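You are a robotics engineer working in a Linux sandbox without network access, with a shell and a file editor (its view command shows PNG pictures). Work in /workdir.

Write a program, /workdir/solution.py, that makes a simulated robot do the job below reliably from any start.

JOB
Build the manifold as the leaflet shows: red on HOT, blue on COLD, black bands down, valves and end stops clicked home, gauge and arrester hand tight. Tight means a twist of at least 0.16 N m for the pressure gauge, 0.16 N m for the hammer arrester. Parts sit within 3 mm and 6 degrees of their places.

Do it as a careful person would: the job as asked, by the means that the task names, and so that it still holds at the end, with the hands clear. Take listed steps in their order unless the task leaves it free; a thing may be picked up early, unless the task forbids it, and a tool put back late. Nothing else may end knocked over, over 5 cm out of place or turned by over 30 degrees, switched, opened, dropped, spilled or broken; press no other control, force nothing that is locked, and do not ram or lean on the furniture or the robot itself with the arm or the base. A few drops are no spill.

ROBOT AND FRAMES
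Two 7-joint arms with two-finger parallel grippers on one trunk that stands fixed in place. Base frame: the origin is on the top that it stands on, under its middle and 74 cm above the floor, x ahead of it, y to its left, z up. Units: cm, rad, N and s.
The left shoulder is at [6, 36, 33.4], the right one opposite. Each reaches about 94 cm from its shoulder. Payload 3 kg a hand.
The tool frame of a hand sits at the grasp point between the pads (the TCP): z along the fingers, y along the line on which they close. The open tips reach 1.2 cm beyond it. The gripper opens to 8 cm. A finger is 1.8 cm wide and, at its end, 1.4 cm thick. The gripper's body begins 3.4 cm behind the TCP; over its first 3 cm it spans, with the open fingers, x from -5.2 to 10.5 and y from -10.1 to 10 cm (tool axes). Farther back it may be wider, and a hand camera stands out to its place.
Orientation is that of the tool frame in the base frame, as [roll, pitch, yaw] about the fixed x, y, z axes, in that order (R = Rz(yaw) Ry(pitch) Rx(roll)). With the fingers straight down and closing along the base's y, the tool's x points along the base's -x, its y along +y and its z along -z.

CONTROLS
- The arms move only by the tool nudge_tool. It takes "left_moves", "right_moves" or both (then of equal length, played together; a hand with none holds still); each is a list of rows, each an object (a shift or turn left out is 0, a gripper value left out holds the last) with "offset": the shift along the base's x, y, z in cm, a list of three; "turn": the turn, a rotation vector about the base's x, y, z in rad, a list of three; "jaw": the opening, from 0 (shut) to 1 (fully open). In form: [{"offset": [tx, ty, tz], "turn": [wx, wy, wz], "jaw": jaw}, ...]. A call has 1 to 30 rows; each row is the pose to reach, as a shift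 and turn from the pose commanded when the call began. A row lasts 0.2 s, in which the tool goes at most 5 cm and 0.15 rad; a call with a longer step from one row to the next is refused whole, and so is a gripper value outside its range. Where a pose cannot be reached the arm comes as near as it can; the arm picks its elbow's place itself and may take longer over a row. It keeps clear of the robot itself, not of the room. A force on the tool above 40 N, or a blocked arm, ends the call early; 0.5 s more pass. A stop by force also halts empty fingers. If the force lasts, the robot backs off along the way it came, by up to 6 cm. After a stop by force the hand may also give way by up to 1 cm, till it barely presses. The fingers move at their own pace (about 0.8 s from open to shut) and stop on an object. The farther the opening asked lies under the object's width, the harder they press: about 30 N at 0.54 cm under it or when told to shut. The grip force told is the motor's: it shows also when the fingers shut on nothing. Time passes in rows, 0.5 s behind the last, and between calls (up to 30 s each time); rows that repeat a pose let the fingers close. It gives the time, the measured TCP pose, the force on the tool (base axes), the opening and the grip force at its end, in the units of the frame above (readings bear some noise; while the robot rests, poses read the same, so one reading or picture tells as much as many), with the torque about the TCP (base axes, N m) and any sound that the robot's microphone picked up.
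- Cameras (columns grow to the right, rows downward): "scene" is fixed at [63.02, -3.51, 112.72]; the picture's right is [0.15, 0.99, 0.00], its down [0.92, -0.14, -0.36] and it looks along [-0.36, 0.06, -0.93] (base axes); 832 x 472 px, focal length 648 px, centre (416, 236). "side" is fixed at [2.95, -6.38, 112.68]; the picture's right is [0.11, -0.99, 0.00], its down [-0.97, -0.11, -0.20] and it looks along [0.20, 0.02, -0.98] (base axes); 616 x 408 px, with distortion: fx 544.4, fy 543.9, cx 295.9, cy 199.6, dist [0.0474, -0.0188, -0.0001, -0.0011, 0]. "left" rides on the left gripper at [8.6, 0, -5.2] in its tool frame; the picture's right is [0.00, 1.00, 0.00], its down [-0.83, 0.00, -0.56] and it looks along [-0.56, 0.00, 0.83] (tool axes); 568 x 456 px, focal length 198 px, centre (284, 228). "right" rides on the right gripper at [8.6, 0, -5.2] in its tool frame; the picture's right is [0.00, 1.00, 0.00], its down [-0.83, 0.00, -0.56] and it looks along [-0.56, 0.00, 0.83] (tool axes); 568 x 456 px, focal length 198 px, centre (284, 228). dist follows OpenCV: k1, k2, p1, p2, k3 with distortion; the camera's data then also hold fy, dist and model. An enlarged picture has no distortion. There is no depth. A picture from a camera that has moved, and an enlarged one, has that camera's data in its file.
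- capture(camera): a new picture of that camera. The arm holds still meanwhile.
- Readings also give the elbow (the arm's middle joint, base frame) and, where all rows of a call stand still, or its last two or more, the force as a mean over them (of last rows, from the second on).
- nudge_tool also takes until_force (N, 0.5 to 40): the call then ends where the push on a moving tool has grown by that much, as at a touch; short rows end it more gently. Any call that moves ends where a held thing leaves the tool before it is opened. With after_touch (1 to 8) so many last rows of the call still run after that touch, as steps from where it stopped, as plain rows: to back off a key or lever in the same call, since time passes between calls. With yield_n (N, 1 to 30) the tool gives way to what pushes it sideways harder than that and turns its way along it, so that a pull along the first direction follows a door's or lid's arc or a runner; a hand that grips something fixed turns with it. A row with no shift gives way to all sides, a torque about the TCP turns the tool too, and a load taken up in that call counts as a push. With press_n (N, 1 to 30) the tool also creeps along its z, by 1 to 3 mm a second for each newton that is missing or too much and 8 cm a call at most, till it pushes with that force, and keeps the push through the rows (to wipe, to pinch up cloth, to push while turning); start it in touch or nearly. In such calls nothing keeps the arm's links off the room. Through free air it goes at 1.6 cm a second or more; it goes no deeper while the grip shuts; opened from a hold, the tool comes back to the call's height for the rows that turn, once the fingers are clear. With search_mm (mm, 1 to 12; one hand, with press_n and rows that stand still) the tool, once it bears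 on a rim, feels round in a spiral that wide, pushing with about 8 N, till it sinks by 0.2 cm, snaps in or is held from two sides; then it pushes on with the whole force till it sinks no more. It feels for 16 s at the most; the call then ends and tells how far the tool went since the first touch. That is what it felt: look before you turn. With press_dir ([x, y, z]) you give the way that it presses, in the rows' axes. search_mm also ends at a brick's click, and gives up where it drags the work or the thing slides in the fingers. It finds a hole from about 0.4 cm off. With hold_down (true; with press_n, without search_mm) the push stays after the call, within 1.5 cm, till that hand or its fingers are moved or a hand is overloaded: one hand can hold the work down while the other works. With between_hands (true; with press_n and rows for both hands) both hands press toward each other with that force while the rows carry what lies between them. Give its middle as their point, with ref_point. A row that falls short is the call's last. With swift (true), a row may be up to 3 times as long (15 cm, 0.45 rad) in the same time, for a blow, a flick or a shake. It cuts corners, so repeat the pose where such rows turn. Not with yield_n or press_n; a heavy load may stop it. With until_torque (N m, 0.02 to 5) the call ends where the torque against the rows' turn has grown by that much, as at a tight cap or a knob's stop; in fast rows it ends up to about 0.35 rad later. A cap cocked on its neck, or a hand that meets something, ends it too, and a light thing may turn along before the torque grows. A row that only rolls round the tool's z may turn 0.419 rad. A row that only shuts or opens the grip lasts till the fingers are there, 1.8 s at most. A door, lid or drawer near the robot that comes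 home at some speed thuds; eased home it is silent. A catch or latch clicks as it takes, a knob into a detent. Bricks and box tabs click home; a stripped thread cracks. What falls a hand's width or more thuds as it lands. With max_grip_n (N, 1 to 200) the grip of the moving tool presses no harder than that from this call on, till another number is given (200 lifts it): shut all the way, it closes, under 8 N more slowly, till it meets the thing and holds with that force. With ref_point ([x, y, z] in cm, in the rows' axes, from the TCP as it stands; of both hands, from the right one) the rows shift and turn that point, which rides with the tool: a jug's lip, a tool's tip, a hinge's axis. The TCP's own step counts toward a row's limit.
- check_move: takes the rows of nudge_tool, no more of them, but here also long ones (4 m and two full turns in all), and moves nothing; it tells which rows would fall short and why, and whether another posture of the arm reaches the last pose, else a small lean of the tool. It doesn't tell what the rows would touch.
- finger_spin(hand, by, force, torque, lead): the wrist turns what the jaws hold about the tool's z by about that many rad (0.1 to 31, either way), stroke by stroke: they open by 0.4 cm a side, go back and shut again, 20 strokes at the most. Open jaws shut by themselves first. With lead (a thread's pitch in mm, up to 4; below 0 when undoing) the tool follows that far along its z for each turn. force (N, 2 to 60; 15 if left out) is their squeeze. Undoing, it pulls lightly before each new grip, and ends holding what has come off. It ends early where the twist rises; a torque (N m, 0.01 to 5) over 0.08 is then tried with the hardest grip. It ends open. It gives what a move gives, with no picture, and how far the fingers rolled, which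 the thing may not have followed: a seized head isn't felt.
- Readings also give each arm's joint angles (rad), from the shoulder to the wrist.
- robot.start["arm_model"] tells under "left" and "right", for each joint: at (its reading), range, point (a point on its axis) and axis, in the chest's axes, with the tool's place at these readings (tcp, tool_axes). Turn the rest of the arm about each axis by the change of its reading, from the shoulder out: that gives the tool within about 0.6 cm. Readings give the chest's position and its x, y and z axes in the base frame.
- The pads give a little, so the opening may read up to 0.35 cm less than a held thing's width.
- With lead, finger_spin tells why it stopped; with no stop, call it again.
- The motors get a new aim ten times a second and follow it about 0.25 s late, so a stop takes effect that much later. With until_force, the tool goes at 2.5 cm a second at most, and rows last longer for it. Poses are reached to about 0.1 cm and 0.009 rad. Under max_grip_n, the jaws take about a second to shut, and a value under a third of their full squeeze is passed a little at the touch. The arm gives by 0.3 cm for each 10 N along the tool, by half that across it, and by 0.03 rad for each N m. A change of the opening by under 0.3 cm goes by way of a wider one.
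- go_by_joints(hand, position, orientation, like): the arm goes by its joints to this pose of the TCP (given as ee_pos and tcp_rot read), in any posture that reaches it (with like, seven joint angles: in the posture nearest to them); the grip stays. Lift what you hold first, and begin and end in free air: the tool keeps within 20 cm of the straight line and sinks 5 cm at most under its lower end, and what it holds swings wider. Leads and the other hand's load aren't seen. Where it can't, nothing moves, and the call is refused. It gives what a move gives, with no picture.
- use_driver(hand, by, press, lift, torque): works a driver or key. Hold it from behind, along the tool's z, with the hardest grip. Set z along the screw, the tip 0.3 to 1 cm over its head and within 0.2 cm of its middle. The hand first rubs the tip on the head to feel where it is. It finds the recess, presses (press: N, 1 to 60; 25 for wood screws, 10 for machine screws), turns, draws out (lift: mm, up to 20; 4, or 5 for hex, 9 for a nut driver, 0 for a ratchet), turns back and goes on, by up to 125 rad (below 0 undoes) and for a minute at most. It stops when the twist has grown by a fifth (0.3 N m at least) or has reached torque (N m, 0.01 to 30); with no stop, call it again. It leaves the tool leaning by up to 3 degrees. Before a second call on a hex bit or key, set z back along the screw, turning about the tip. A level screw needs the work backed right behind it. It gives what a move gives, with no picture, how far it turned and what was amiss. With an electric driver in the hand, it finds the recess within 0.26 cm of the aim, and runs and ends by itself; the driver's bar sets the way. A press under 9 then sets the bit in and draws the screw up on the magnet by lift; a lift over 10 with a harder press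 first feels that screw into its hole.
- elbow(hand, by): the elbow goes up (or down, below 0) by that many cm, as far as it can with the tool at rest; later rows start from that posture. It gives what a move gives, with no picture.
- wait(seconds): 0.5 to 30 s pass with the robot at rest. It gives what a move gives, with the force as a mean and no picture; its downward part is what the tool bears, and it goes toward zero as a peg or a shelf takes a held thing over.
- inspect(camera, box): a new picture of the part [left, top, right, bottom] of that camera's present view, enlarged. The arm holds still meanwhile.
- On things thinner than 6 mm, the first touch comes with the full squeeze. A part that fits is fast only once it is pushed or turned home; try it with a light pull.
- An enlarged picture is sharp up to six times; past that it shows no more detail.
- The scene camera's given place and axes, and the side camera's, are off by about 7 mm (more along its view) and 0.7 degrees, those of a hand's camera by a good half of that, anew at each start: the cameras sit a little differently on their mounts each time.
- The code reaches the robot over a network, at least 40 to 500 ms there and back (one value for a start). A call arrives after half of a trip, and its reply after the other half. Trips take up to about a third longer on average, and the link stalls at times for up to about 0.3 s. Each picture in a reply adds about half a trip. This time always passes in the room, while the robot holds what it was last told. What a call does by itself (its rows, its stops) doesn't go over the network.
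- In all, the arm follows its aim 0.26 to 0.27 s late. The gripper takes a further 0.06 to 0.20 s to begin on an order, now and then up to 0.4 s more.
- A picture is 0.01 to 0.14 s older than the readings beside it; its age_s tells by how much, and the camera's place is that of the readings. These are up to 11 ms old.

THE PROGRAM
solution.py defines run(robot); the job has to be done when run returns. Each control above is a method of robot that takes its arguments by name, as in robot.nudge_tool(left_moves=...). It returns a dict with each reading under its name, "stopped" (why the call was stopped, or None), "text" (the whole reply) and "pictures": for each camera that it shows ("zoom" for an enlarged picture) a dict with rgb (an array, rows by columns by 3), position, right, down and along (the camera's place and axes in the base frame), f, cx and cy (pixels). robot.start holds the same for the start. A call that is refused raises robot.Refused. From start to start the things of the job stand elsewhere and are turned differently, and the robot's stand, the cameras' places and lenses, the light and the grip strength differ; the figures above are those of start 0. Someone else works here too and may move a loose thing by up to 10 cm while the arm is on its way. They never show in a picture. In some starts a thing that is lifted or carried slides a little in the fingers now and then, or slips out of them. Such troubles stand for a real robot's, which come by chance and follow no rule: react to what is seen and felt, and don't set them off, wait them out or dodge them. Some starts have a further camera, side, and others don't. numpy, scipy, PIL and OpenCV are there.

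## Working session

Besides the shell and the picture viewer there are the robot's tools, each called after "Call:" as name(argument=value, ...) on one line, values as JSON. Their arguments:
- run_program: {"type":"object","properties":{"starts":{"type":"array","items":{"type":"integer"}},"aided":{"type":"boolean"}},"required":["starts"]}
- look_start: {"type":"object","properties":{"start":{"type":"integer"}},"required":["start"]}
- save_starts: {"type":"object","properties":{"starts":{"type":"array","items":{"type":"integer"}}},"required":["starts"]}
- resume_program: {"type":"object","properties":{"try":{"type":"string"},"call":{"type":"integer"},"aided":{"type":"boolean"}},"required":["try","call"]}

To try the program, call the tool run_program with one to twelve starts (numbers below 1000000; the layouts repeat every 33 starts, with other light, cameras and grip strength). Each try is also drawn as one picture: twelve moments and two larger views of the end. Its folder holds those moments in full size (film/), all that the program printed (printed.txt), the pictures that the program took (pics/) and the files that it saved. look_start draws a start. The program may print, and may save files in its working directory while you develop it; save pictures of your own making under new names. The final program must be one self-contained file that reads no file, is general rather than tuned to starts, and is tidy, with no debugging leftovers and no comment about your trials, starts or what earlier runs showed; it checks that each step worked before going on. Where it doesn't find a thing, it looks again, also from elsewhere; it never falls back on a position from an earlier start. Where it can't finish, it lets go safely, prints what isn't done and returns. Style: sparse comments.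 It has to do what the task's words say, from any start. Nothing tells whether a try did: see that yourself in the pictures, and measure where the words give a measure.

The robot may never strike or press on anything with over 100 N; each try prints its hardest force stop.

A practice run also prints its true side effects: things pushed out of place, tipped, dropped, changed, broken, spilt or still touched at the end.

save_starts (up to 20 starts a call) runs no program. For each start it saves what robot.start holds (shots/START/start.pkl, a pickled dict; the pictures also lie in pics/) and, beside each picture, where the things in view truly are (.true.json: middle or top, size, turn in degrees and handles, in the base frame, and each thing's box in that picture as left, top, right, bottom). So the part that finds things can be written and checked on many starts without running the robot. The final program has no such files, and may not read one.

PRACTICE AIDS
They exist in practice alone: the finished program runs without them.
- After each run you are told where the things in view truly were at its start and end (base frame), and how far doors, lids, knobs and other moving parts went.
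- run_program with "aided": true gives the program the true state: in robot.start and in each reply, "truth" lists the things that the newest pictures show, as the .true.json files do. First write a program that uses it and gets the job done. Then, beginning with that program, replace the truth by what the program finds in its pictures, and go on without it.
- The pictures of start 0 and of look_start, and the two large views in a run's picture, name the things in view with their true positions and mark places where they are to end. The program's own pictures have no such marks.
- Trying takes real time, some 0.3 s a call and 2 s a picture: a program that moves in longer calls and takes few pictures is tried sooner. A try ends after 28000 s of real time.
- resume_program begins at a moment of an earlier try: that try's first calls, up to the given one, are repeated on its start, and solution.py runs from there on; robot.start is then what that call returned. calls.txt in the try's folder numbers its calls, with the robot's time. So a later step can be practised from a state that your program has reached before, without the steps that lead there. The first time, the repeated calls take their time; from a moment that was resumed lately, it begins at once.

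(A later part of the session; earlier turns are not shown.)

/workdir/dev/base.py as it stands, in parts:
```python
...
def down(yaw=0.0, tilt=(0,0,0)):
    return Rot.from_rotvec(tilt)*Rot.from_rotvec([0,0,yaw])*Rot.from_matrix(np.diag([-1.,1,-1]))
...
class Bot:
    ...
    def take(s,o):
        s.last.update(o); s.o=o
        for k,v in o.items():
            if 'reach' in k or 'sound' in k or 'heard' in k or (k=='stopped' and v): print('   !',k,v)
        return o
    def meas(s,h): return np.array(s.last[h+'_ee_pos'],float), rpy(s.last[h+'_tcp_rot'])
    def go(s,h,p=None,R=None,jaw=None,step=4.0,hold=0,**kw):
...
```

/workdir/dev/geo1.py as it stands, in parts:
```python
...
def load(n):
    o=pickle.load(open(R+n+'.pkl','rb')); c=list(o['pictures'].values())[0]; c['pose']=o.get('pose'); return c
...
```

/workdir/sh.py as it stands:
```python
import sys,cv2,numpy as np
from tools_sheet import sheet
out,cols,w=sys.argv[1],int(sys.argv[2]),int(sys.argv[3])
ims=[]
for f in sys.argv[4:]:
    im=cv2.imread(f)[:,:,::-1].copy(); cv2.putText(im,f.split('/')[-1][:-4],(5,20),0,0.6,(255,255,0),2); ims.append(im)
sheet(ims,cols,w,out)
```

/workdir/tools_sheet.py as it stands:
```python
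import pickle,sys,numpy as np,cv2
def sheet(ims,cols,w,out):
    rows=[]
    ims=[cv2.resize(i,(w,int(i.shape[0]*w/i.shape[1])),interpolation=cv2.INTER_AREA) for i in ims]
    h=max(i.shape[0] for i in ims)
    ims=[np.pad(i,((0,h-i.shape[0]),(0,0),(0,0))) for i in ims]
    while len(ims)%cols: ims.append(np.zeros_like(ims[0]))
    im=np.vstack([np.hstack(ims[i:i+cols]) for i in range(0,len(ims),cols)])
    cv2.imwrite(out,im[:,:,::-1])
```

View /workdir/v/a.png

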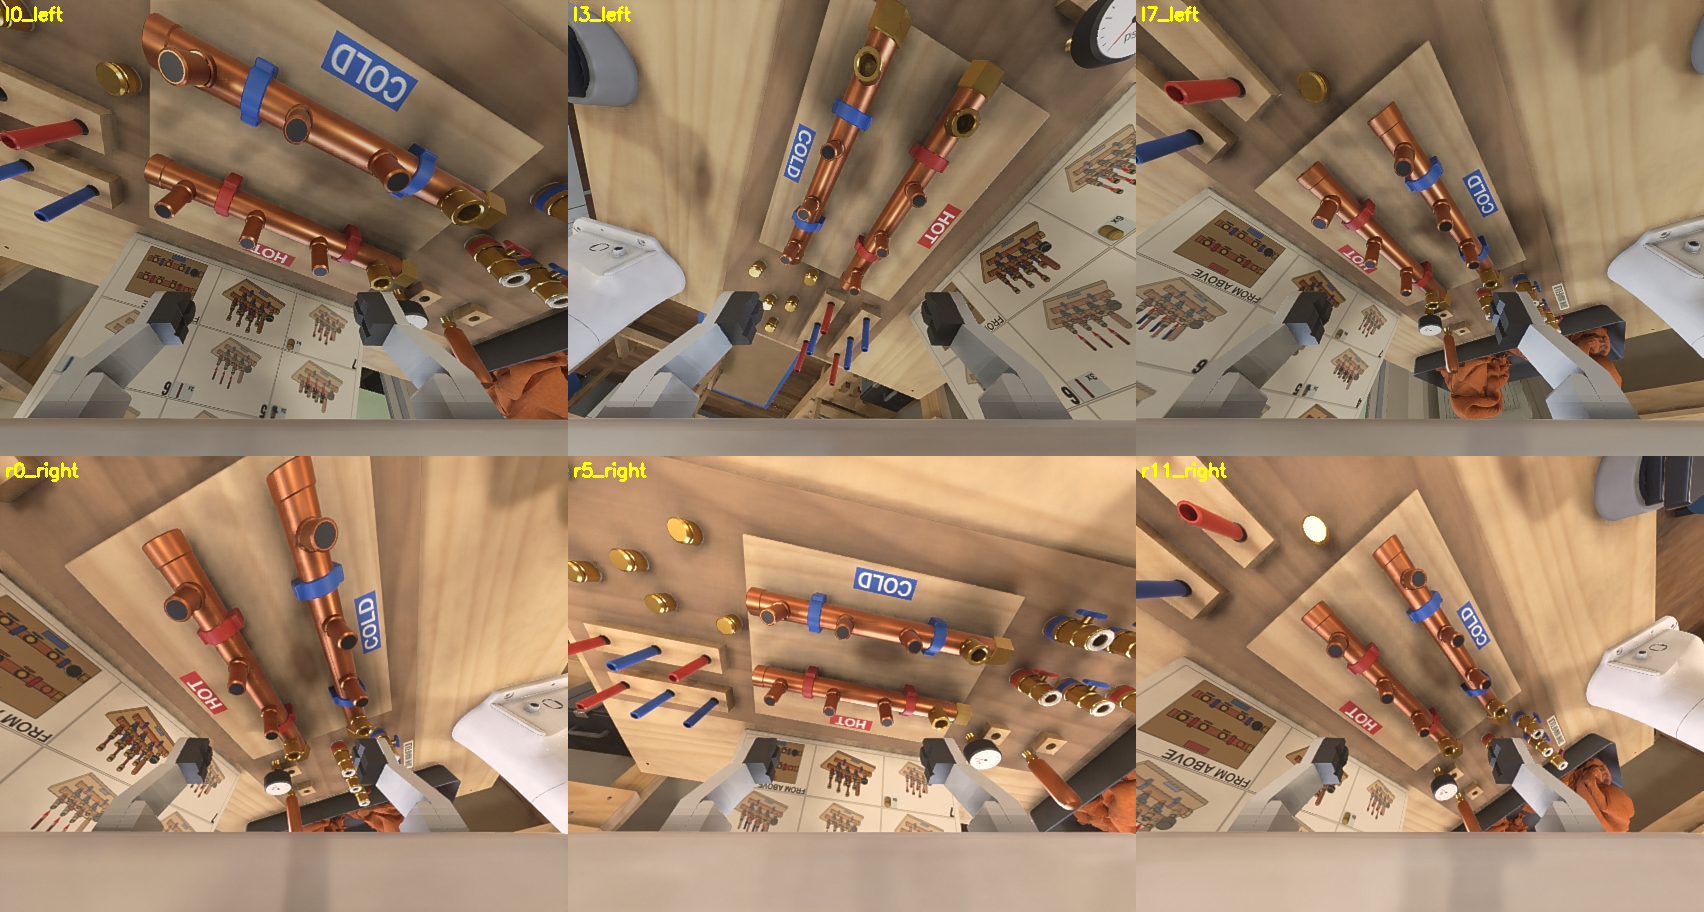

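```bash
cd /workdir; python - <<'E'
import pickle,numpy as np
for s in range(33):
    d=pickle.load(open(f'shots/{s}/start.pkl','rb'))
    print(s,d['left_ee_pos'],d['left_tcp_rot'][2],d['right_ee_pos'],d['right_tcp_rot'][2], np.round(d['pictures']['side']['position']) if 'side' in d['pictures'] else None) if s%2==0 else None
print(d.keys()); print(d['arm_model']['left'])
E
python sh.py v/a.png 3 660 shots/8/pics/000_scene.png shots/19/pics/000_scene.png shots/14/pics/000_side.png shots/18/pics/000_side.png shots/1/pics/000_scene.png shots/24/pics/000_scene.png
```

```text
0 [55.63, -6.17, 31.62] -3.141 [69.46, -36.0, 31.59] 3.141 [  3.  -6. 113.]
2 [61.47, 9.31, 33.0] 3.142 [47.23, -44.9, 35.52] -3.142 [41. 60. 90.]
4 [53.44, -1.25, 33.27] -3.141 [45.28, -39.94, 34.11] -3.142 [81. -9. 95.]
6 [63.41, 5.66, 26.2] -3.14 [43.98, -38.6, 29.84] 3.141 [30. 69. 76.]
8 [66.09, 3.31, 30.95] -3.141 [36.89, -35.93, 32.76] -3.141 [  1.  -1. 107.]
10 [54.52, -1.72, 29.34] -3.141 [38.95, -35.98, 30.13] -3.142 [ 88. -10.  81.]
12 [64.19, -0.97, 31.38] -3.141 [34.25, -48.17, 26.16] -3.141 [ 88. -54.  71.]
14 [55.47, 7.54, 30.07] -3.141 [42.04, -47.47, 35.77] 3.142 [30. 70. 86.]
16 [57.32, 0.77, 27.17] -3.142 [46.88, -48.11, 29.0] -3.14 [36. 59. 84.]
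18 [62.63, 2.37, 28.02] 3.141 [47.57, -44.92, 32.28] 3.141 [110.  -7. 124.]
20 [57.11, -2.36, 33.83] -3.141 [41.91, -54.57, 31.93] 3.141 [83. -6. 96.]
22 [55.76, -4.95, 26.3] -3.142 [37.96, -44.67, 35.99] -3.141 [64. 66. 69.]
24 [48.4, 3.3, 27.1] 3.141 [40.13, -51.71, 29.15] 3.141 [  1. -90.  52.]
26 [52.95, 3.5, 27.98] -3.142 [43.99, -34.63, 31.91] 3.141 [-21. -95.  92.]
28 [57.18, -2.61, 31.85] -3.142 [38.36, -38.87, 31.88] 3.141 [13. 67. 76.]
30 [55.52, -7.39, 35.55] 3.141 [41.16, -54.31, 36.44] 3.142 [ 50.  75. 120.]
32 [48.48, 1.96, 31.09] 3.141 [47.13, -42.17, 30.58] 3.141 [11. 71. 77.]
dict_keys(['stopped', 'text', 'clock', 'left_ee_pos', 'left_tcp_rot', 'left_contact_force', 'left_moment', 'left_width', 'left_grasp_force', 'left_joint angles', 'left_elbow', 'right_ee_pos', 'right_tcp_rot', 'right_contact_force', 'right_moment', 'right_width', 'right_grasp_force', 'right_joint angles', 'right_elbow', 'chest position', 'chest axes', 'pictures', 'arm_model'])
{'at': [0.60633, 0.01257, 0.07016, 2.11045, -0.00105, 1.01875, 0.67736], 'range': [[-2.86234, 2.86234], [-1.72788, 1.72788], [-2.86234, 2.86234], [0.10472, 3.03687], [-2.86234, 2.86234], [-0.57596, 3.12414], [-3.64774, 2.07694]], 'point': [[6.0, 36.0, 0.0], [6.0, 36.0, 0.0], [6.32, 35.77, 31.6], [12.76, 30.61, 31.5], [41.62, 7.42, 18.39], [41.62, 7.42, 18.39], [48.48, 1.91, 7.68]], 'axis': [[0.0, 0.0, -1.0], [0.5699, 0.8217, 0.0], [-0.0103, 0.0071, -0.9999], [0.6261, 0.7798, -0.0009], [-0.6636, 0.5334, 0.5244], [0.6265, 0.7794, 0.0001], [0.0, -0.0001, 1.0]], 'slides': [False, False, False, False, False, False, False], 'tcp': [48.48, 1.91, -2.32], 'tool_axes': [[-1.0, -0.0003, 0.0], [-0.0003, 1.0, 0.0001], [0.0, 0.0001, -1.0]]}
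```

View /workdir/v/a.png

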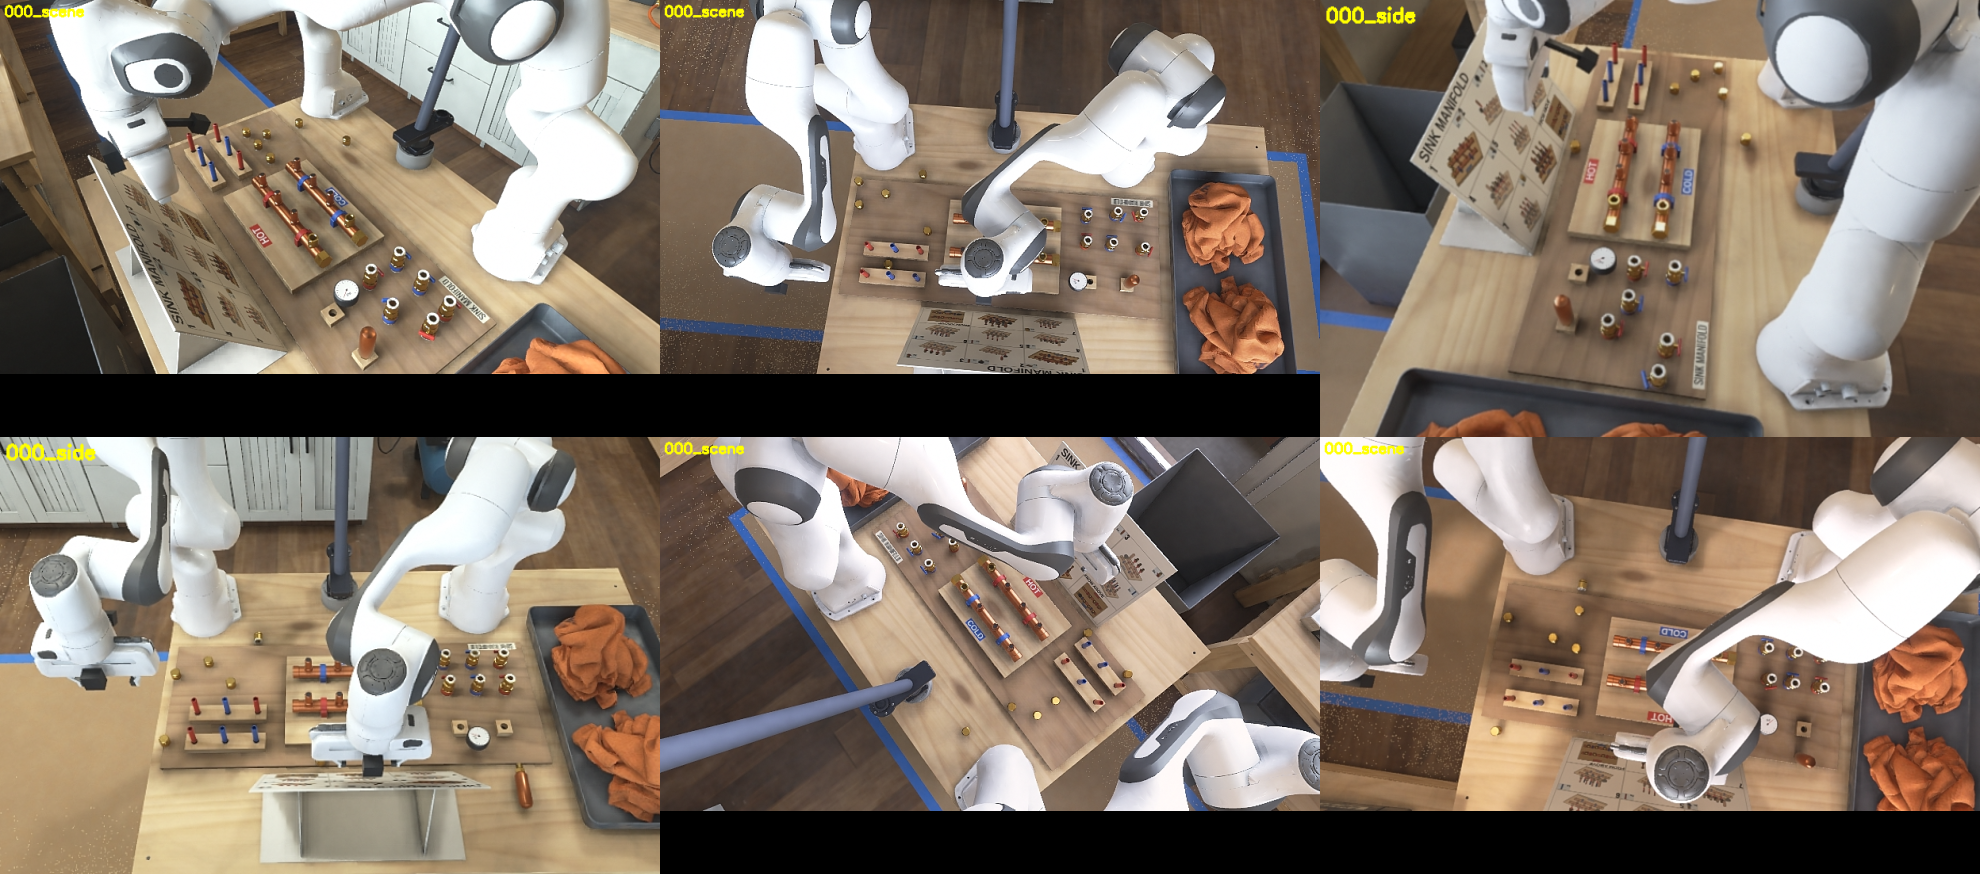

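```bash
cd /workdir
cat dev/base.py - > solution.py <<'E'
import time
def run(robot):
    b=Bot(robot)
    b.go('right',[40,-62,42],down(-0.6)); b.go('left',[45,10,32],down(0))
    def chk(h,pts):
        p0,R0=b.meas(h)
        rows=[{'offset':(np.array(p)-p0).tolist(),'turn':(R*R0.inv()).as_rotvec().tolist()} for p,R in pts]
        o=robot.check_move(**{h+'_moves':rows}); return o
    t=time.time()
    for p in([2,-2,30],[4,-19,12],[8,-16,5],[12,-14,3],[14,-22,3],[17,-43,3],[45,-41,3],[23,39,6]):
        o=chk('left',[([30,-10,25],down(-1)),([p[0],p[1],25],down(-1.4)),(p,down(-1.4))])
        print(p,{k:v for k,v in o.items() if k!='text'})
    print(time.time()-t)
    b.go('left',[40,62,42],down(0.6)); b.go('right',[45,-20,32],down(0))
    for p in([2,-2,30],[4,-19,3],[8,-16,3],[12,-14,3],[14,-22,3],[17,-43,3],[22,40,6],[29,45,6],[24,25,6],[50,36,9]):
        o=chk('right',[([35,-10,25],down(1)),([p[0],p[1],25],down(1.3)),(p,down(1.3))])
        print(p,{k:v for k,v in o.items() if k!='text'})
    print(o['text'])
E
```

```text
(no output)
```

Call:
run_program(starts=[2], aided=true)

```text
start 2: the program ran to its end; ended at 13 s after 22 calls; force stops 0; side effects: none; picture: runs/017_start2/film.png
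truly, at the start (base frame, cm): red riser pipe middle [50.0, -34.5, 4.8], turned -90.0 degrees; blue riser pipe middle [50.0, -27.5, 4.8], turned -90.0 degrees; blue riser pipe middle [50.0, -20.5, 4.8], turned -90.0 degrees; red riser pipe middle [42.5, -34.5, 4.8], turned -90.0 degrees; blue riser pipe middle [42.5, -27.5, 4.8], turned -90.0 degrees; red riser pipe middle [42.5, -20.5, 4.8], turned -90.0 degrees; red stop valve middle [27.1, 40.2, 3.9], turned -124.0 degrees; blue stop valve middle [28.5, 32.0, 3.9], turned -90.0 degrees; blue stop valve middle [28.5, 25.0, 3.9], turned -90.0 degrees; red stop valve middle [35.7, 40.7, 3.9], turned -156.0 degrees; blue stop valve middle [36.0, 32.0, 3.9], turned -90.0 degrees; red stop valve middle [36.0, 25.0, 3.9], turned -90.0 degrees; push-fit end stop middle [27.5, -20.5, 2.2], turned -90.0 degrees; push-fit end stop middle [31.6, -27.9, 2.2], turned -84.0 degrees; push-fit end stop middle [24.2, -33.6, 2.2], turned 24.0 degrees; push-fit end stop middle [36.9, -16.9, 2.2], turned 152.0 degrees
truly, at the end (base frame, cm): red riser pipe middle [50.0, -34.5, 4.8], turned -90.0 degrees; blue riser pipe middle [50.0, -27.5, 4.8], turned -90.0 degrees; blue riser pipe middle [50.0, -20.5, 4.8], turned -90.0 degrees; red riser pipe middle [42.5, -34.5, 4.8], turned -90.0 degrees; blue riser pipe middle [42.5, -27.5, 4.8], turned -90.0 degrees; red riser pipe middle [42.5, -20.5, 4.8], turned -90.0 degrees; red stop valve middle [27.1, 40.2, 3.9], turned -124.0 degrees; blue stop valve middle [28.5, 32.0, 3.9], turned -90.0 degrees; blue stop valve middle [28.5, 25.0, 3.9], turned -90.0 degrees; red stop valve middle [35.7, 40.7, 3.9], turned -156.0 degrees; blue stop valve middle [36.0, 32.0, 3.9], turned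 -90.0 degrees; red stop valve middle [36.0, 25.0, 3.9], turned -90.0 degrees; push-fit end stop middle [27.5, -20.5, 2.2], turned -90.0 degrees; push-fit end stop middle [31.6, -27.9, 2.2], turned -84.0 degrees; push-fit end stop middle [24.2, -33.6, 2.2], turned 24.0 degrees; push-fit end stop middle [36.9, -16.9, 2.2], turned 152.0 degrees
pped': None, 'right hand would fall short': 'row 2, 3 (row 2: the arm is stretched; short by 5.0 cm and 0.035 rad; no clear posture reaches the last pose from here)', 'truth': [{'name': 'red riser pipe', 'centre': [50.0, -34.5, 4.8], 'size': [1.3, 1.3, 7.8], 'yaw': -90.0, 'tilt': 0, 'foot_top_z': [0.9, 8.7]}, {'name': 'blue riser pipe', 'centre': [50.0, -27.5, 4.8], 'size': [1.3, 1.3, 7.8], 'yaw': -90.0, 'tilt': 0, 'foot_top_z': [0.9, 8.7]}, {'name': 'blue riser pipe', 'centre': [50.0, -20.5, 4.8], 'size': [1.3, 1.3, 7.8], 'yaw': -90.0, 'tilt': 0, 'foot_top_z': [0.9, 8.7]}, {'name': 'red riser pipe', 'centre': [42.5, -34.5, 4.8], 'size': [1.3, 1.3, 7.8], 'yaw': -90.0, 'tilt': 0, 'foot_top_z': [0.9, 8.7]}, {'name': 'blue riser pipe', 'centre': [42.5, -27.5, 4.8], 'size': [1.3, 1.3, 7.8], 'yaw': -90.0, 'tilt': 0, 'foot_top_z': [0.9, 8.7]}, {'name': 'red riser pipe', 'centre': [42.5, -20.5, 4.8], 'size': [1.3, 1.3, 7.8], 'yaw': -90.0, 'tilt': 0, 'foot_top_z': [0.9, 8.7]}, {'name': 'red stop valve', 'centre': [27.1, 40.2, 3.9], 'size': [3.0, 4.0, 6.0], 'yaw': -124.0, 'tilt': 0, 'foot_top_z': [0.9, 6.9]}, {'name': 'blue stop valve', 'centre': [28.5, 32.0, 3.9], 'size': [3.0, 4.0, 6.0], 'yaw': -90.0, 'tilt': 0, 'foot_top_z': [0.9, 6.9]}, {'name': 'blue stop valve', 'centre': [28.5, 25.0, 3.9], 'size': [3.0, 4.0, 6.0], 'yaw': -90.0, 'tilt': 0, 'foot_top_z': [0.9, 6.9]}, {'name': 'red stop valve', 'centre': [35.7, 40.7, 3.9], 'size': [3.0,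 4.0, 6.0], 'yaw': -156.0, 'tilt': 0, 'foot_top_z': [0.9, 6.9]}, {'name': 'blue stop valve', 'centre': [36.0, 32.0, 3.9], 'size': [3.0, 4.0, 6.0], 'yaw': -90.0, 'tilt': 0, 'foot_top_z': [0.9, 6.9]}, {'name': 'red stop valve', 'centre': [36.0, 25.0, 3.9], 'size': [3.0, 4.0, 6.0], 'yaw': -90.0, 'tilt': 0, 'foot_top_z': [0.9, 6.9]}, {'name': 'push-fit end stop', 'centre': [27.5, -20.5, 2.2], 'size': [2.3, 2.3, 2.5], 'yaw': -90.0, 'tilt': 0, 'foot_top_z': [0.9, 3.4]}, {'name': 'push-fit end stop', 'centre': [31.6, -27.9, 2.2], 'size': [2.3, 2.3, 2.5], 'yaw': -84.0, 'tilt': 0, 'foot_top_z': [0.9, 3.4]}, {'name': 'push-fit end stop', 'centre': [24.2, -33.6, 2.2], 'size': [2.3, 2.3, 2.5], 'yaw': 24.0, 'tilt': 0, 'foot_top_z': [0.9, 3.4]}, {'name': 'push-fit end stop', 'centre': [36.9, -16.9, 2.2], 'size': [2.3, 2.3, 2.5], 'yaw': 152.0, 'tilt': 0, 'foot_top_z': [0.9, 3.4]}], 'pictures': {}}
right hand would fall short: row 2, 3 (row 2: the arm is stretched; short by 5.0 cm and 0.035 rad; no clear posture reaches the last pose from here)
```

```bash
cd /workdir; R=$(ls -d runs/*/ | tail -1); sed "s/'truth'.*//" $R/printed.txt | cut -c1-400
```

```text
[2, -2, 30] {'stopped': None, 'left hand would fall short': "row 2, 3 (row 2: the arm would meet the robot's body; short by 1.2 cm and 0.017 rad; no clear posture reaches the last pose from here; it does with the tool turned by [0.157, 0.209, 0.0] rad about the base axes)", 
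[4, -19, 12] {'stopped': None, 'left hand would fall short': 'row 2, 3 (row 2: the arm would meet the other arm; short by 7.9 cm and 0.122 rad; no clear posture reaches the last pose from here; it does with the tool turned by [0.052, -0.262, 0.0] rad about the base axes)', 
[8, -16, 5] {'stopped': None, 'every row is in reach': '', 
[12, -14, 3] {'stopped': None, 'every row is in reach': '', 
[14, -22, 3] {'stopped': None, 'left hand would fall short': 'row 2, 3 (row 2: the arm would meet the other arm; short by 7.7 cm and 0.157 rad; no clear posture reaches the last pose from here; it does with the tool turned by [-0.052, 0.262, 0.0] rad about the base axes)', 
[17, -43, 3] {'stopped': None, 'left hand would fall short': 'row 2, 3 (row 2: the arm would meet the other arm; short by 22.7 cm and 0.244 rad; no clear posture reaches the last pose from here)', 
[45, -41, 3] {'stopped': None, 'left hand would fall short': 'row 2, 3 (row 2: the arm is stretched; short by 6.9 cm and 0.07 rad; no clear posture reaches the last pose from here)', 
[23, 39, 6] {'stopped': None, 'left hand would fall short': 'row 2, 3 (row 2: joint 2, 4 at its end (1 is at the shoulder); short by 13.3 cm and 0.122 rad; no clear posture reaches the last pose from here; it does with the tool turned by [-0.087, 0.524, 0.0] rad about the base axes)', 
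4.948051452636719
[2, -2, 30] {'stopped': None, 'right hand would fall short': "row 2, 3 (row 2: the arm would meet the robot's body; short by 5.3 cm and 0.035 rad; no clear posture reaches the last pose from here)", 
[4, -19, 3] {'stopped': None, 'right hand would fall short': 'row 2, 3 (row 2: joint 2, 4 at its end (1 is at the shoulder); short by 11.0 cm and 0.105 rad; no clear posture reaches the last pose from here; it does with the tool turned by [-0.454, -0.262, 0.0] rad about the base axes)', 
[8, -16, 3] {'stopped': None, 'right hand would fall short': 'row 2, 3 (row 2: joint 2, 4 at its end (1 is at the shoulder); short by 4.8 cm and 0.052 rad; no clear posture reaches the last pose from here; it does with the tool turned by [-0.227, -0.122, 0.0] rad about the base axes)', 
[12, -14, 3] {'stopped': None, 'right hand would fall short': 'row 3 (row 3: joint 2, 4 at its end (1 is at the shoulder); short by 20.4 cm and 0.0 rad; another posture of the arm reaches the last pose)', 
[14, -22, 3] {'stopped': None, 'right hand would fall short': 'row 2, 3 (row 2: joint 2, 4 at its end (1 is at the shoulder); short by 6.2 cm and 0.07 rad; no clear posture reaches the last pose from here)', 
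[17, -43, 3] {'stopped': None, 'right hand would fall short': 'row 2, 3 (row 2: joint 2, 4 at its end (1 is at the shoulder); short by 18.2 cm and 0.14 rad; no clear posture reaches the last pose from here)', 
[22, 40, 6] {'stopped': None, 'right hand would fall short': 'row 2, 3 (row 2: the arm would meet the other arm; short by 5.5 cm and 0.035 rad; no clear posture reaches the last pose from here)', 
[29, 45, 6] {'stopped': None, 'right hand would fall short': 'row 2, 3 (row 2: the arm is stretched; short by 4.6 cm and 0.017 rad; no clear posture reaches the last pose from here)', 
[24, 25, 6] {'stopped': None, 'every row is in reach': '', 
[50, 36, 9] {'stopped': None, 'right hand would fall short': 'row 2, 3 (row 2: the arm is stretched; short by 5.0 cm and 0.035 rad; no clear posture reaches the last pose from here)', 
right hand would fall short: row 2, 3 (row 2: the arm is stretched; short by 5.0 cm and 0.035 rad; no clear posture reaches the last pose from here)
```

```bash
cd /workdir; cat > dev/kin.py <<'E'
class Chain:
    def __init__(s, model, origin):
        s.at=np.array(model['at']); s.lo,s.hi=np.array(model['range']).T
        s.pt=np.array(model['point'])+origin; s.ax=np.array(model['axis']); s.ax/=np.linalg.norm(s.ax,axis=1)[:,None]
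        s.tcp=np.array(model['tcp'])+origin; s.R=np.array(model['tool_axes']).T
    def fk(s,q):
        n=len(q); R=np.tile(np.eye(3),(n,1,1)); t=np.zeros((n,3)); P=[];A=[]
        for j in range(7):
            p=R@s.pt[j]+t; a=R@s.ax[j]; P.append(p);A.append(a)
            Q=Rot.from_rotvec(a*(q[:,j]-s.at[j])[:,None]).as_matrix()
            R=Q@R; t=np.einsum('nij,nj->ni',Q,t-p)+p
        return R@s.tcp+t,R@s.R,np.stack(P,1),np.stack(A,1)
    def ik(s,p,R,q,it=40,m=0.06):
        q=np.array(q,float)
        for i in range(it):
            t,Q,P,A=s.fk(q)
            e=np.c_[(p-t)/20,Rot.from_matrix(R@Q.transpose(0,2,1)).as_rotvec()]
            J=np.concatenate([np.cross(A,t[:,None]-P)/20,A],2).transpose(0,2,1)
            for k in range(2):
                d=np.einsum('nij,ni->nj',J,np.linalg.solve(J@J.transpose(0,2,1)+0.003*np.eye(6),e[...,None])[...,0])
                if k==0: J=J*~(((q<=s.lo+m)&(d<0))|((q>=s.hi-m)&(d>0)))[:,None,:]
            q=np.clip(q+d*np.minimum(1,0.4/(abs(d).max(1,keepdims=True)+1e-9)),s.lo+m,s.hi-m)
        return q,np.linalg.norm(e,axis=1)<0.005
def grasp(yaw,lean): return down(yaw)*Rot.from_rotvec([0,lean,0])
E
cat dev/base.py dev/kin.py - > /tmp/t.py <<'E'
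import time
d=pickle.load(open('shots/2/start.pkl','rb'))
ch=Chain(d['arm_model']['right'],np.array(d['chest position']))
print(ch.fk(np.array([d['right_joint angles']]))[0],d['right_ee_pos'])
print(grasp(0,0.3).as_matrix())
rng=np.random.default_rng(0)
for p in ([17.3,-36.8,3],[17,-43,2.2],[22,-28,3],[14,-22,2],[4,-19,2.2]):
  az=np.arctan2(p[1]+36,p[0]-6)
  for yaw,lean in((np.pi,0),(np.pi,-.25),(np.pi,-.45),(0,.5),(0,.8)):
    q0=rng.uniform(ch.lo,ch.hi,(200,7)); q0[:,0]=-az+rng.normal(0,.5,200); q0[:,1]=0.3;q0[:,2]*=.2;q0[:,3]=2.7
    t=time.time(); q,ok=ch.ik(np.array(p),grasp(az+yaw,lean).as_matrix(),q0); q=q[ok]
    mg=np.minimum(q-ch.lo,ch.hi-q).min(1) if len(q) else []
    print(p,round(yaw,1),lean,ok.sum(),(q[mg.argmax()],mg.max().round(2)) if len(q) else '',round(time.time()-t,2))
E
python /tmp/t.py
```

```text
[[ 47.228 -44.902  35.496]] [47.23, -44.9, 35.52]
[[-0.955  0.    -0.296]
 [ 0.     1.     0.   ]
 [ 0.296  0.    -0.955]]
[17.3, -36.8, 3] 3.1 0 0  0.13
[17.3, -36.8, 3] 3.1 -0.25 107 (array([ 0.1  ,  0.375, -0.355,  2.87 , -2.668, -0.185, -0.654]), np.float64(0.17)) 0.11
[17.3, -36.8, 3] 3.1 -0.45 45 (array([ 0.27 ,  0.55 , -0.455,  2.732, -2.657, -0.406, -0.601]), np.float64(0.17)) 0.1
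[17.3, -36.8, 3] 0 0.5 39 (array([-0.394,  0.586,  0.415,  2.691,  2.711, -0.451, -2.615]), np.float64(0.13)) 0.09
[17.3, -36.8, 3] 0 0.8 154 (array([ 1.736,  1.161, -1.111,  2.887,  1.231,  1.529, -0.875]), np.float64(0.15)) 0.09
[17, -43, 2.2] 3.1 0 127 (array([-0.943,  0.258,  0.124,  2.972, -2.795,  0.093, -0.602]), np.float64(0.06)) 0.06
[17, -43, 2.2] 3.1 -0.25 116 (array([-0.383,  0.42 , -0.373,  2.822, -2.593, -0.203, -0.731]), np.float64(0.21)) 0.09
[17, -43, 2.2] 3.1 -0.45 66 (array([-0.862,  0.584,  0.39 ,  2.664,  2.705, -0.422,  0.528]), np.float64(0.15)) 0.09
[17, -43, 2.2] 0 0.5 54 (array([-0.846,  0.618,  0.356,  2.624,  2.755, -0.468, -2.681]), np.float64(0.11)) 0.09
[17, -43, 2.2] 0 0.8 128 (array([ 1.328,  1.484, -1.098,  2.812,  1.351,  1.822, -0.954]), np.float64(0.22)) 0.07
[22, -28, 3] 3.1 0 170 (array([ 0.621,  0.258,  0.056,  2.855,  2.684, -0.032,  0.669]), np.float64(0.18)) 0.05
[22, -28, 3] 3.1 -0.25 67 (array([ 0.786,  0.453, -0.456,  2.683, -2.626, -0.34 , -0.628]), np.float64(0.24)) 0.07
[22, -28, 3] 3.1 -0.45 82 (array([-1.539,  1.44 ,  1.199,  2.925, -1.55 ,  1.64 , -2.234]), np.float64(0.11)) 0.07
[22, -28, 3] 0 0.5 143 (array([-1.462,  1.348,  1.21 ,  2.893, -1.46 ,  1.567,  0.909]), np.float64(0.14)) 0.07
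[22, -28, 3] 0 0.8 151 (array([ 2.156,  1.33 , -1.17 ,  2.7  ,  1.177,  1.661, -0.907]), np.float64(0.34)) 0.07
[14, -22, 2] 3.1 0 157 (array([ 0.757,  0.287,  0.059,  2.892, -2.715,  0.04 , -0.665]), np.float64(0.15)) 0.06
[14, -22, 2] 3.1 -0.25 61 (array([ 0.759,  0.466,  0.469,  2.743,  2.505, -0.281,  0.797]), np.float64(0.29)) 0.09
[14, -22, 2] 3.1 -0.45 106 (array([ 0.778,  0.61 ,  0.347,  2.563,  2.769, -0.482,  0.432]), np.float64(0.09)) 0.08
[14, -22, 2] 0 0.5 85 (array([-0.083, -1.428,  1.998,  2.929,  1.564,  1.65 , -0.906]), np.float64(0.11)) 0.08
[14, -22, 2] 0 0.8 94 (array([-0.711,  1.419,  1.129,  2.73 , -1.269,  1.732,  0.936]), np.float64(0.31)) 0.08
[4, -19, 2.2] 3.1 0 95 (array([ 1.353,  0.28 ,  0.055,  2.887, -2.591,  0.029, -0.832]), np.float64(0.15)) 0.06
[4, -19, 2.2] 3.1 -0.25 24 (array([ 2.034,  0.477, -0.517,  2.721, -2.478, -0.315, -0.814]), np.float64(0.26)) 0.08
[4, -19, 2.2] 3.1 -0.45 40 (array([-0.381,  1.546,  1.14 ,  2.938, -1.639,  1.747, -2.243]), np.float64(0.1)) 0.09
[4, -19, 2.2] 0 0.5 117 (array([-2.581,  1.526, -1.153,  2.903,  1.575,  1.742, -0.913]), np.float64(0.13)) 0.09
[4, -19, 2.2] 0 0.8 106 (array([ 0.003,  1.302,  1.136,  2.713, -1.195,  1.621,  0.9  ]), np.float64(0.32)) 0.08
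```

```bash
cd /workdir; cat dev/base.py dev/kin.py - > solution.py <<'E'
def run(robot):
    b=Bot(robot)
    def chk(h,pts,tag):
        p0,R0=b.meas(h)
        rows=[{'offset':(np.array(p)-p0).tolist(),'turn':(R*R0.inv()).as_rotvec().tolist()} for p,R in pts]
        o=robot.check_move(**{h+'_moves':rows}); print(tag,o.get(h+' hand would fall short','OK')[:230]); return o
    b.go('right',[52,-50,62],down(-0.3)); b.go('left',[36,-25,28],down(-1.5)); b.go('left',[34,-30,22],down(-3.0))
    print(b.last['left_joint angles'],b.last['right_joint angles'],b.last['right_elbow'])
    for az in(0,-0.55,0.6,1.1):
      u=np.array([np.cos(az),np.sin(az),0]); S=np.array([6,-36,0])
      for lean in(0,-.25,-.45):
        R=grasp(az+np.pi,lean)
        chk('left',[(S+u*26+[0,0,8],R),(S+u*22+[0,0,3],R),(S+u*10+[0,0,3],R)],f'L az{az} lean{lean}')
    b.go('left',[40,0,30],down(-1.5)); b.go('left',[45,40,40],down(0)); b.go('right',[45,-36,30],down(0))
    ch=Chain(robot.start['arm_model']['right'],np.array(robot.start['chest position']))
    R=grasp(np.pi,-.2); p=np.array([27,-37,18.])
    q,ok=ch.ik(p,R.as_matrix(),[[0.1,0.375,-0.355,2.87,-2.668,-0.185,-0.654]]); print(q,ok)
    b.go('right',[36,-36,30],down(1.5)); b.go('right',[36,-36,30],down(3.0))
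    b.take(robot.go_by_joints(hand='right',position=p.tolist(),orientation=R.as_euler('xyz').tolist(),like=q[0].tolist()))
    print(b.last['right_joint angles'],b.last['right_elbow'],b.meas('right')[0])
    robot.capture(camera='side')
    for az in(0,-0.55,0.6,1.1):
      u=np.array([np.cos(az),np.sin(az),0]); S=np.array([6,-36,0])
      for lean in(0,-.25,-.45):
        R=grasp(az+np.pi,lean)
        chk('right',[(S+u*20+[0,0,8],R),(S+u*18+[0,0,3],R),(S+u*10+[0,0,3],R)],f'R az{az} lean{lean}')
    R=grasp(np.pi,-.3)
    for x in(24,21,19,17,15):
        b.go('right',[x,-39,7],R,hold=1); print(b.last['right_joint angles'],b.last['right_elbow'],b.meas('right')[0])
    robot.capture(camera='side'); robot.capture(camera='right')
    chk('right',[([24,-38,10],R),([36,-30,28],down(np.pi)),([38,-10,28],down(np.pi/2))],'out')
E
```

```text
(no output)
```

Call:
run_program(starts=[2], aided=true)

```text
start 2: the program crashed; ended at 26 s after 21 calls; force stops 0; side effects: none; picture: runs/018_start2/film.png
truly, at the start (base frame, cm): red riser pipe middle [50.0, -34.5, 4.8], turned -90.0 degrees; blue riser pipe middle [50.0, -27.5, 4.8], turned -90.0 degrees; blue riser pipe middle [50.0, -20.5, 4.8], turned -90.0 degrees; red riser pipe middle [42.5, -34.5, 4.8], turned -90.0 degrees; blue riser pipe middle [42.5, -27.5, 4.8], turned -90.0 degrees; red riser pipe middle [42.5, -20.5, 4.8], turned -90.0 degrees; red stop valve middle [27.1, 40.2, 3.9], turned -124.0 degrees; blue stop valve middle [28.5, 32.0, 3.9], turned -90.0 degrees; blue stop valve middle [28.5, 25.0, 3.9], turned -90.0 degrees; red stop valve middle [35.7, 40.7, 3.9], turned -156.0 degrees; blue stop valve middle [36.0, 32.0, 3.9], turned -90.0 degrees; red stop valve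 middle [36.0, 25.0, 3.9], turned -90.0 degrees; push-fit end stop middle [27.5, -20.5, 2.2], turned -90.0 degrees; push-fit end stop middle [31.6, -27.9, 2.2], turned -84.0 degrees; push-fit end stop middle [24.2, -33.6, 2.2], turned 24.0 degrees; push-fit end stop middle [36.9, -16.9, 2.2], turned 152.0 degrees
truly, at the end (base frame, cm): red riser pipe middle [50.0, -34.5, 4.8], turned -90.0 degrees; blue riser pipe middle [50.0, -27.5, 4.8], turned -90.0 degrees; blue riser pipe middle [50.0, -20.5, 4.8], turned -90.0 degrees; red riser pipe middle [42.5, -34.5, 4.8], turned -90.0 degrees; blue riser pipe middle [42.5, -27.5, 4.8], turned -90.0 degrees; red riser pipe middle [42.5, -20.5, 4.8], turned -90.0 degrees; red stop valve middle [27.1, 40.2, 3.9], turned -124.0 degrees; blue stop valve middle [28.5, 32.0, 3.9], turned -90.0 degrees; blue stop valve middle [28.5, 25.0, 3.9], turned -90.0 degrees; red stop valve middle [35.7, 40.7, 3.9], turned -156.0 degrees; blue stop valve middle [36.0, 32.0, 3.9], turned -90.0 degrees; red stop valve middle [36.0, 25.0, 3.9], turned -90.0 degrees; push-fit end stop middle [27.5, -20.5, 2.2], turned -90.0 degrees; push-fit end stop middle [31.6, -27.9, 2.2], turned -84.0 degrees; push-fit end stop middle [24.2, -33.6, 2.2], turned 24.0 degrees; push-fit end stop middle [36.9, -16.9, 2.2], turned 152.0 degrees
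 cm and 0.0 rad; no clear posture reaches the last pose from here)
L az0 lean-0.25 row 3 (row 3: the arm would meet the robot's body; short by 4.1 cm and 0.0 rad; no clear posture reaches the last pose from here)
L az0 lean-0.45 row 3 (row 3: the arm would meet the robot's body; short by 3.0 cm and 0.0 rad; no clear posture reaches the last pose from here)
L az-0.55 lean0 row 1, 2, 3 (row 1: the arm is stretched; short by 10.8 cm and 0.297 rad; no clear posture reaches the last pose from here)
L az-0.55 lean-0.25 row 1, 2, 3 (row 1: the arm is stretched; short by 13.3 cm and 0.401 rad; no clear posture reaches the last pose from here)
L az-0.55 lean-0.45 row 1, 2, 3 (row 1: the arm is stretched; short by 14.7 cm and 0.471 rad; no clear posture reaches the last pose from here)
L az0.6 lean0 row 3 (row 3: the arm would meet the robot's body; short by 5.7 cm and 0.0 rad; no clear posture reaches the last pose from here)
L az0.6 lean-0.25 row 3 (row 3: the arm would meet the robot's body; short by 4.4 cm and 0.0 rad; no clear posture reaches the last pose from here)
L az0.6 lean-0.45 row 3 (row 3: the arm would meet the robot's body; short by 3.2 cm and 0.0 rad; no clear posture reaches the last pose from here)
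L az1.1 lean0 row 3 (row 3: the arm would meet the other arm; short by 6.2 cm and 0.0 rad; no clear posture reaches the last pose from here)
L az1.1 lean-0.25 row 3 (row 3: the arm would meet the robot's body; short by 4.5 cm and 0.0 rad; no clear posture reaches the last pose from here)
L az1.1 lean-0.45 row 3 (row 3: the arm would meet the robot's body; short by 3.3 cm and 0.0 rad; no clear posture reaches the last pose from here)
[[ 2.019  0.216 -2.19   2.792 -2.802 -0.516 -0.484]] [False]
Traceback (most recent call last):
  File "solution.py", line 106, in run
    b.take(robot.go_by_joints(hand='right',position=p.tolist(),orientation=R.as_euler('xyz').tolist(),like=q[0].tolist()))
           ~~~~~~~~~~~~~~~~~~^^^^^^^^^^^^^^^^^^^^^^^^^^^^^^^^^^^^^^^^^^^^^^^^^^^^^^^^^^^^^^^^^^^^^^^^^^^^^^^^^^^^^^^^^^^^
Refused: it found no way there; nothing moved
```

```bash
cd /workdir; R=$(ls -d runs/*/ | tail -1); cat $R/printed.txt | cut -c1-260; ls $R/pics
```

```text
[0.695, 0.738, 0.648, 1.424, -0.464, 1.136, -1.59] [-0.271, -0.134, -0.021, 1.468, -0.005, 1.806, 0.003] [9.46, -37.16, 65.79]
L az0 lean0 row 3 (row 3: the arm would meet the robot's body; short by 5.5 cm and 0.0 rad; no clear posture reaches the last pose from here)
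L az0 lean-0.25 row 3 (row 3: the arm would meet the robot's body; short by 4.1 cm and 0.0 rad; no clear posture reaches the last pose from here)
L az0 lean-0.45 row 3 (row 3: the arm would meet the robot's body; short by 3.0 cm and 0.0 rad; no clear posture reaches the last pose from here)
L az-0.55 lean0 row 1, 2, 3 (row 1: the arm is stretched; short by 10.8 cm and 0.297 rad; no clear posture reaches the last pose from here)
L az-0.55 lean-0.25 row 1, 2, 3 (row 1: the arm is stretched; short by 13.3 cm and 0.401 rad; no clear posture reaches the last pose from here)
L az-0.55 lean-0.45 row 1, 2, 3 (row 1: the arm is stretched; short by 14.7 cm and 0.471 rad; no clear posture reaches the last pose from here)
L az0.6 lean0 row 3 (row 3: the arm would meet the robot's body; short by 5.7 cm and 0.0 rad; no clear posture reaches the last pose from here)
L az0.6 lean-0.25 row 3 (row 3: the arm would meet the robot's body; short by 4.4 cm and 0.0 rad; no clear posture reaches the last pose from here)
L az0.6 lean-0.45 row 3 (row 3: the arm would meet the robot's body; short by 3.2 cm and 0.0 rad; no clear posture reaches the last pose from here)
L az1.1 lean0 row 3 (row 3: the arm would meet the other arm; short by 6.2 cm and 0.0 rad; no clear posture reaches the last pose from here)
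L az1.1 lean-0.25 row 3 (row 3: the arm would meet the robot's body; short by 4.5 cm and 0.0 rad; no clear posture reaches the last pose from here)
L az1.1 lean-0.45 row 3 (row 3: the arm would meet the robot's body; short by 3.3 cm and 0.0 rad; no clear posture reaches the last pose from here)
[[ 2.019  0.216 -2.19   2.792 -2.802 -0.516 -0.484]] [False]
Traceback (most recent call last):
  File "solution.py", line 106, in run
    b.take(robot.go_by_joints(hand='right',position=p.tolist(),orientation=R.as_euler('xyz').tolist(),like=q[0].tolist()))
           ~~~~~~~~~~~~~~~~~~^^^^^^^^^^^^^^^^^^^^^^^^^^^^^^^^^^^^^^^^^^^^^^^^^^^^^^^^^^^^^^^^^^^^^^^^^^^^^^^^^^^^^^^^^^^^
Refused: it found no way there; nothing moved
000_left.json
000_left.png
000_right.json
000_right.png
000_scene.json
000_scene.png
000_side.json
000_side.png
```

```bash
cd /workdir
cat dev/base.py dev/kin.py - > solution.py <<'E'
def run(robot):
    b=Bot(robot)
    def chk(h,pts,tag):
        p0,R0=b.meas(h)
        rows=[{'offset':(np.array(p)-p0).tolist(),'turn':(R*R0.inv()).as_rotvec().tolist()} for p,R in pts]
        o=robot.check_move(**{h+'_moves':rows}); print(tag,o.get(h+' hand would fall short','OK')[:200]); return o
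    b.go('left',[45,40,40],down(0)); b.go('right',[42,-36,25],down(0))
    S=np.array([6,-36,0])
    for az in(0,-0.55,0.8):
      u=np.array([np.cos(az),np.sin(az),0])
      for lean,z in((.6,3),(.8,3),(.9,3),(1.0,3.6),(1.1,4.2)):
        R=grasp(az,lean)
        chk('right',[(S+u*26+[0,0,10],R),(S+u*22+[0,0,z],R),(S+u*9+[0,0,z],R)],f'R az{az} lean{lean}')
    # handover
    C=np.array([40,0,32.])
    def frame(z,x):
        z=np.array(z,float);z/=np.linalg.norm(z);x=np.array(x,float);x-=x@z*z;x/=np.linalg.norm(x); return Rot.from_matrix(np.c_[x,np.cross(z,x),z])
    RL=frame([0,-1,-1],[0,1,-1]); RR=frame([0,1,-1],[0,-1,-1])
    for nm,RL,RR in(('cams out',frame([0,-1,-1],[0,1,-1]),frame([0,1,-1],[0,-1,-1])),('R cam side',frame([0,-1,-1],[0,1,-1]),frame([0,1,-1],[-1,0,0]))):
        b.go('right',C-RR.apply([0,0,14]),RR,jaw=0.5); b.go('left',C,RL,jaw=0.3,hold=2)
        print(nm,b.last['left_joint angles'],b.last['right_joint angles'],b.meas('left')[0],b.meas('right')[0])
        chk('right',[(C,RR)],nm)
        b.go('right',C-RR.apply([0,0,5]),RR,hold=2); robot.capture(camera='right'); robot.capture(camera='left'); robot.capture(camera='side')
E
```

```text
(no output)
```

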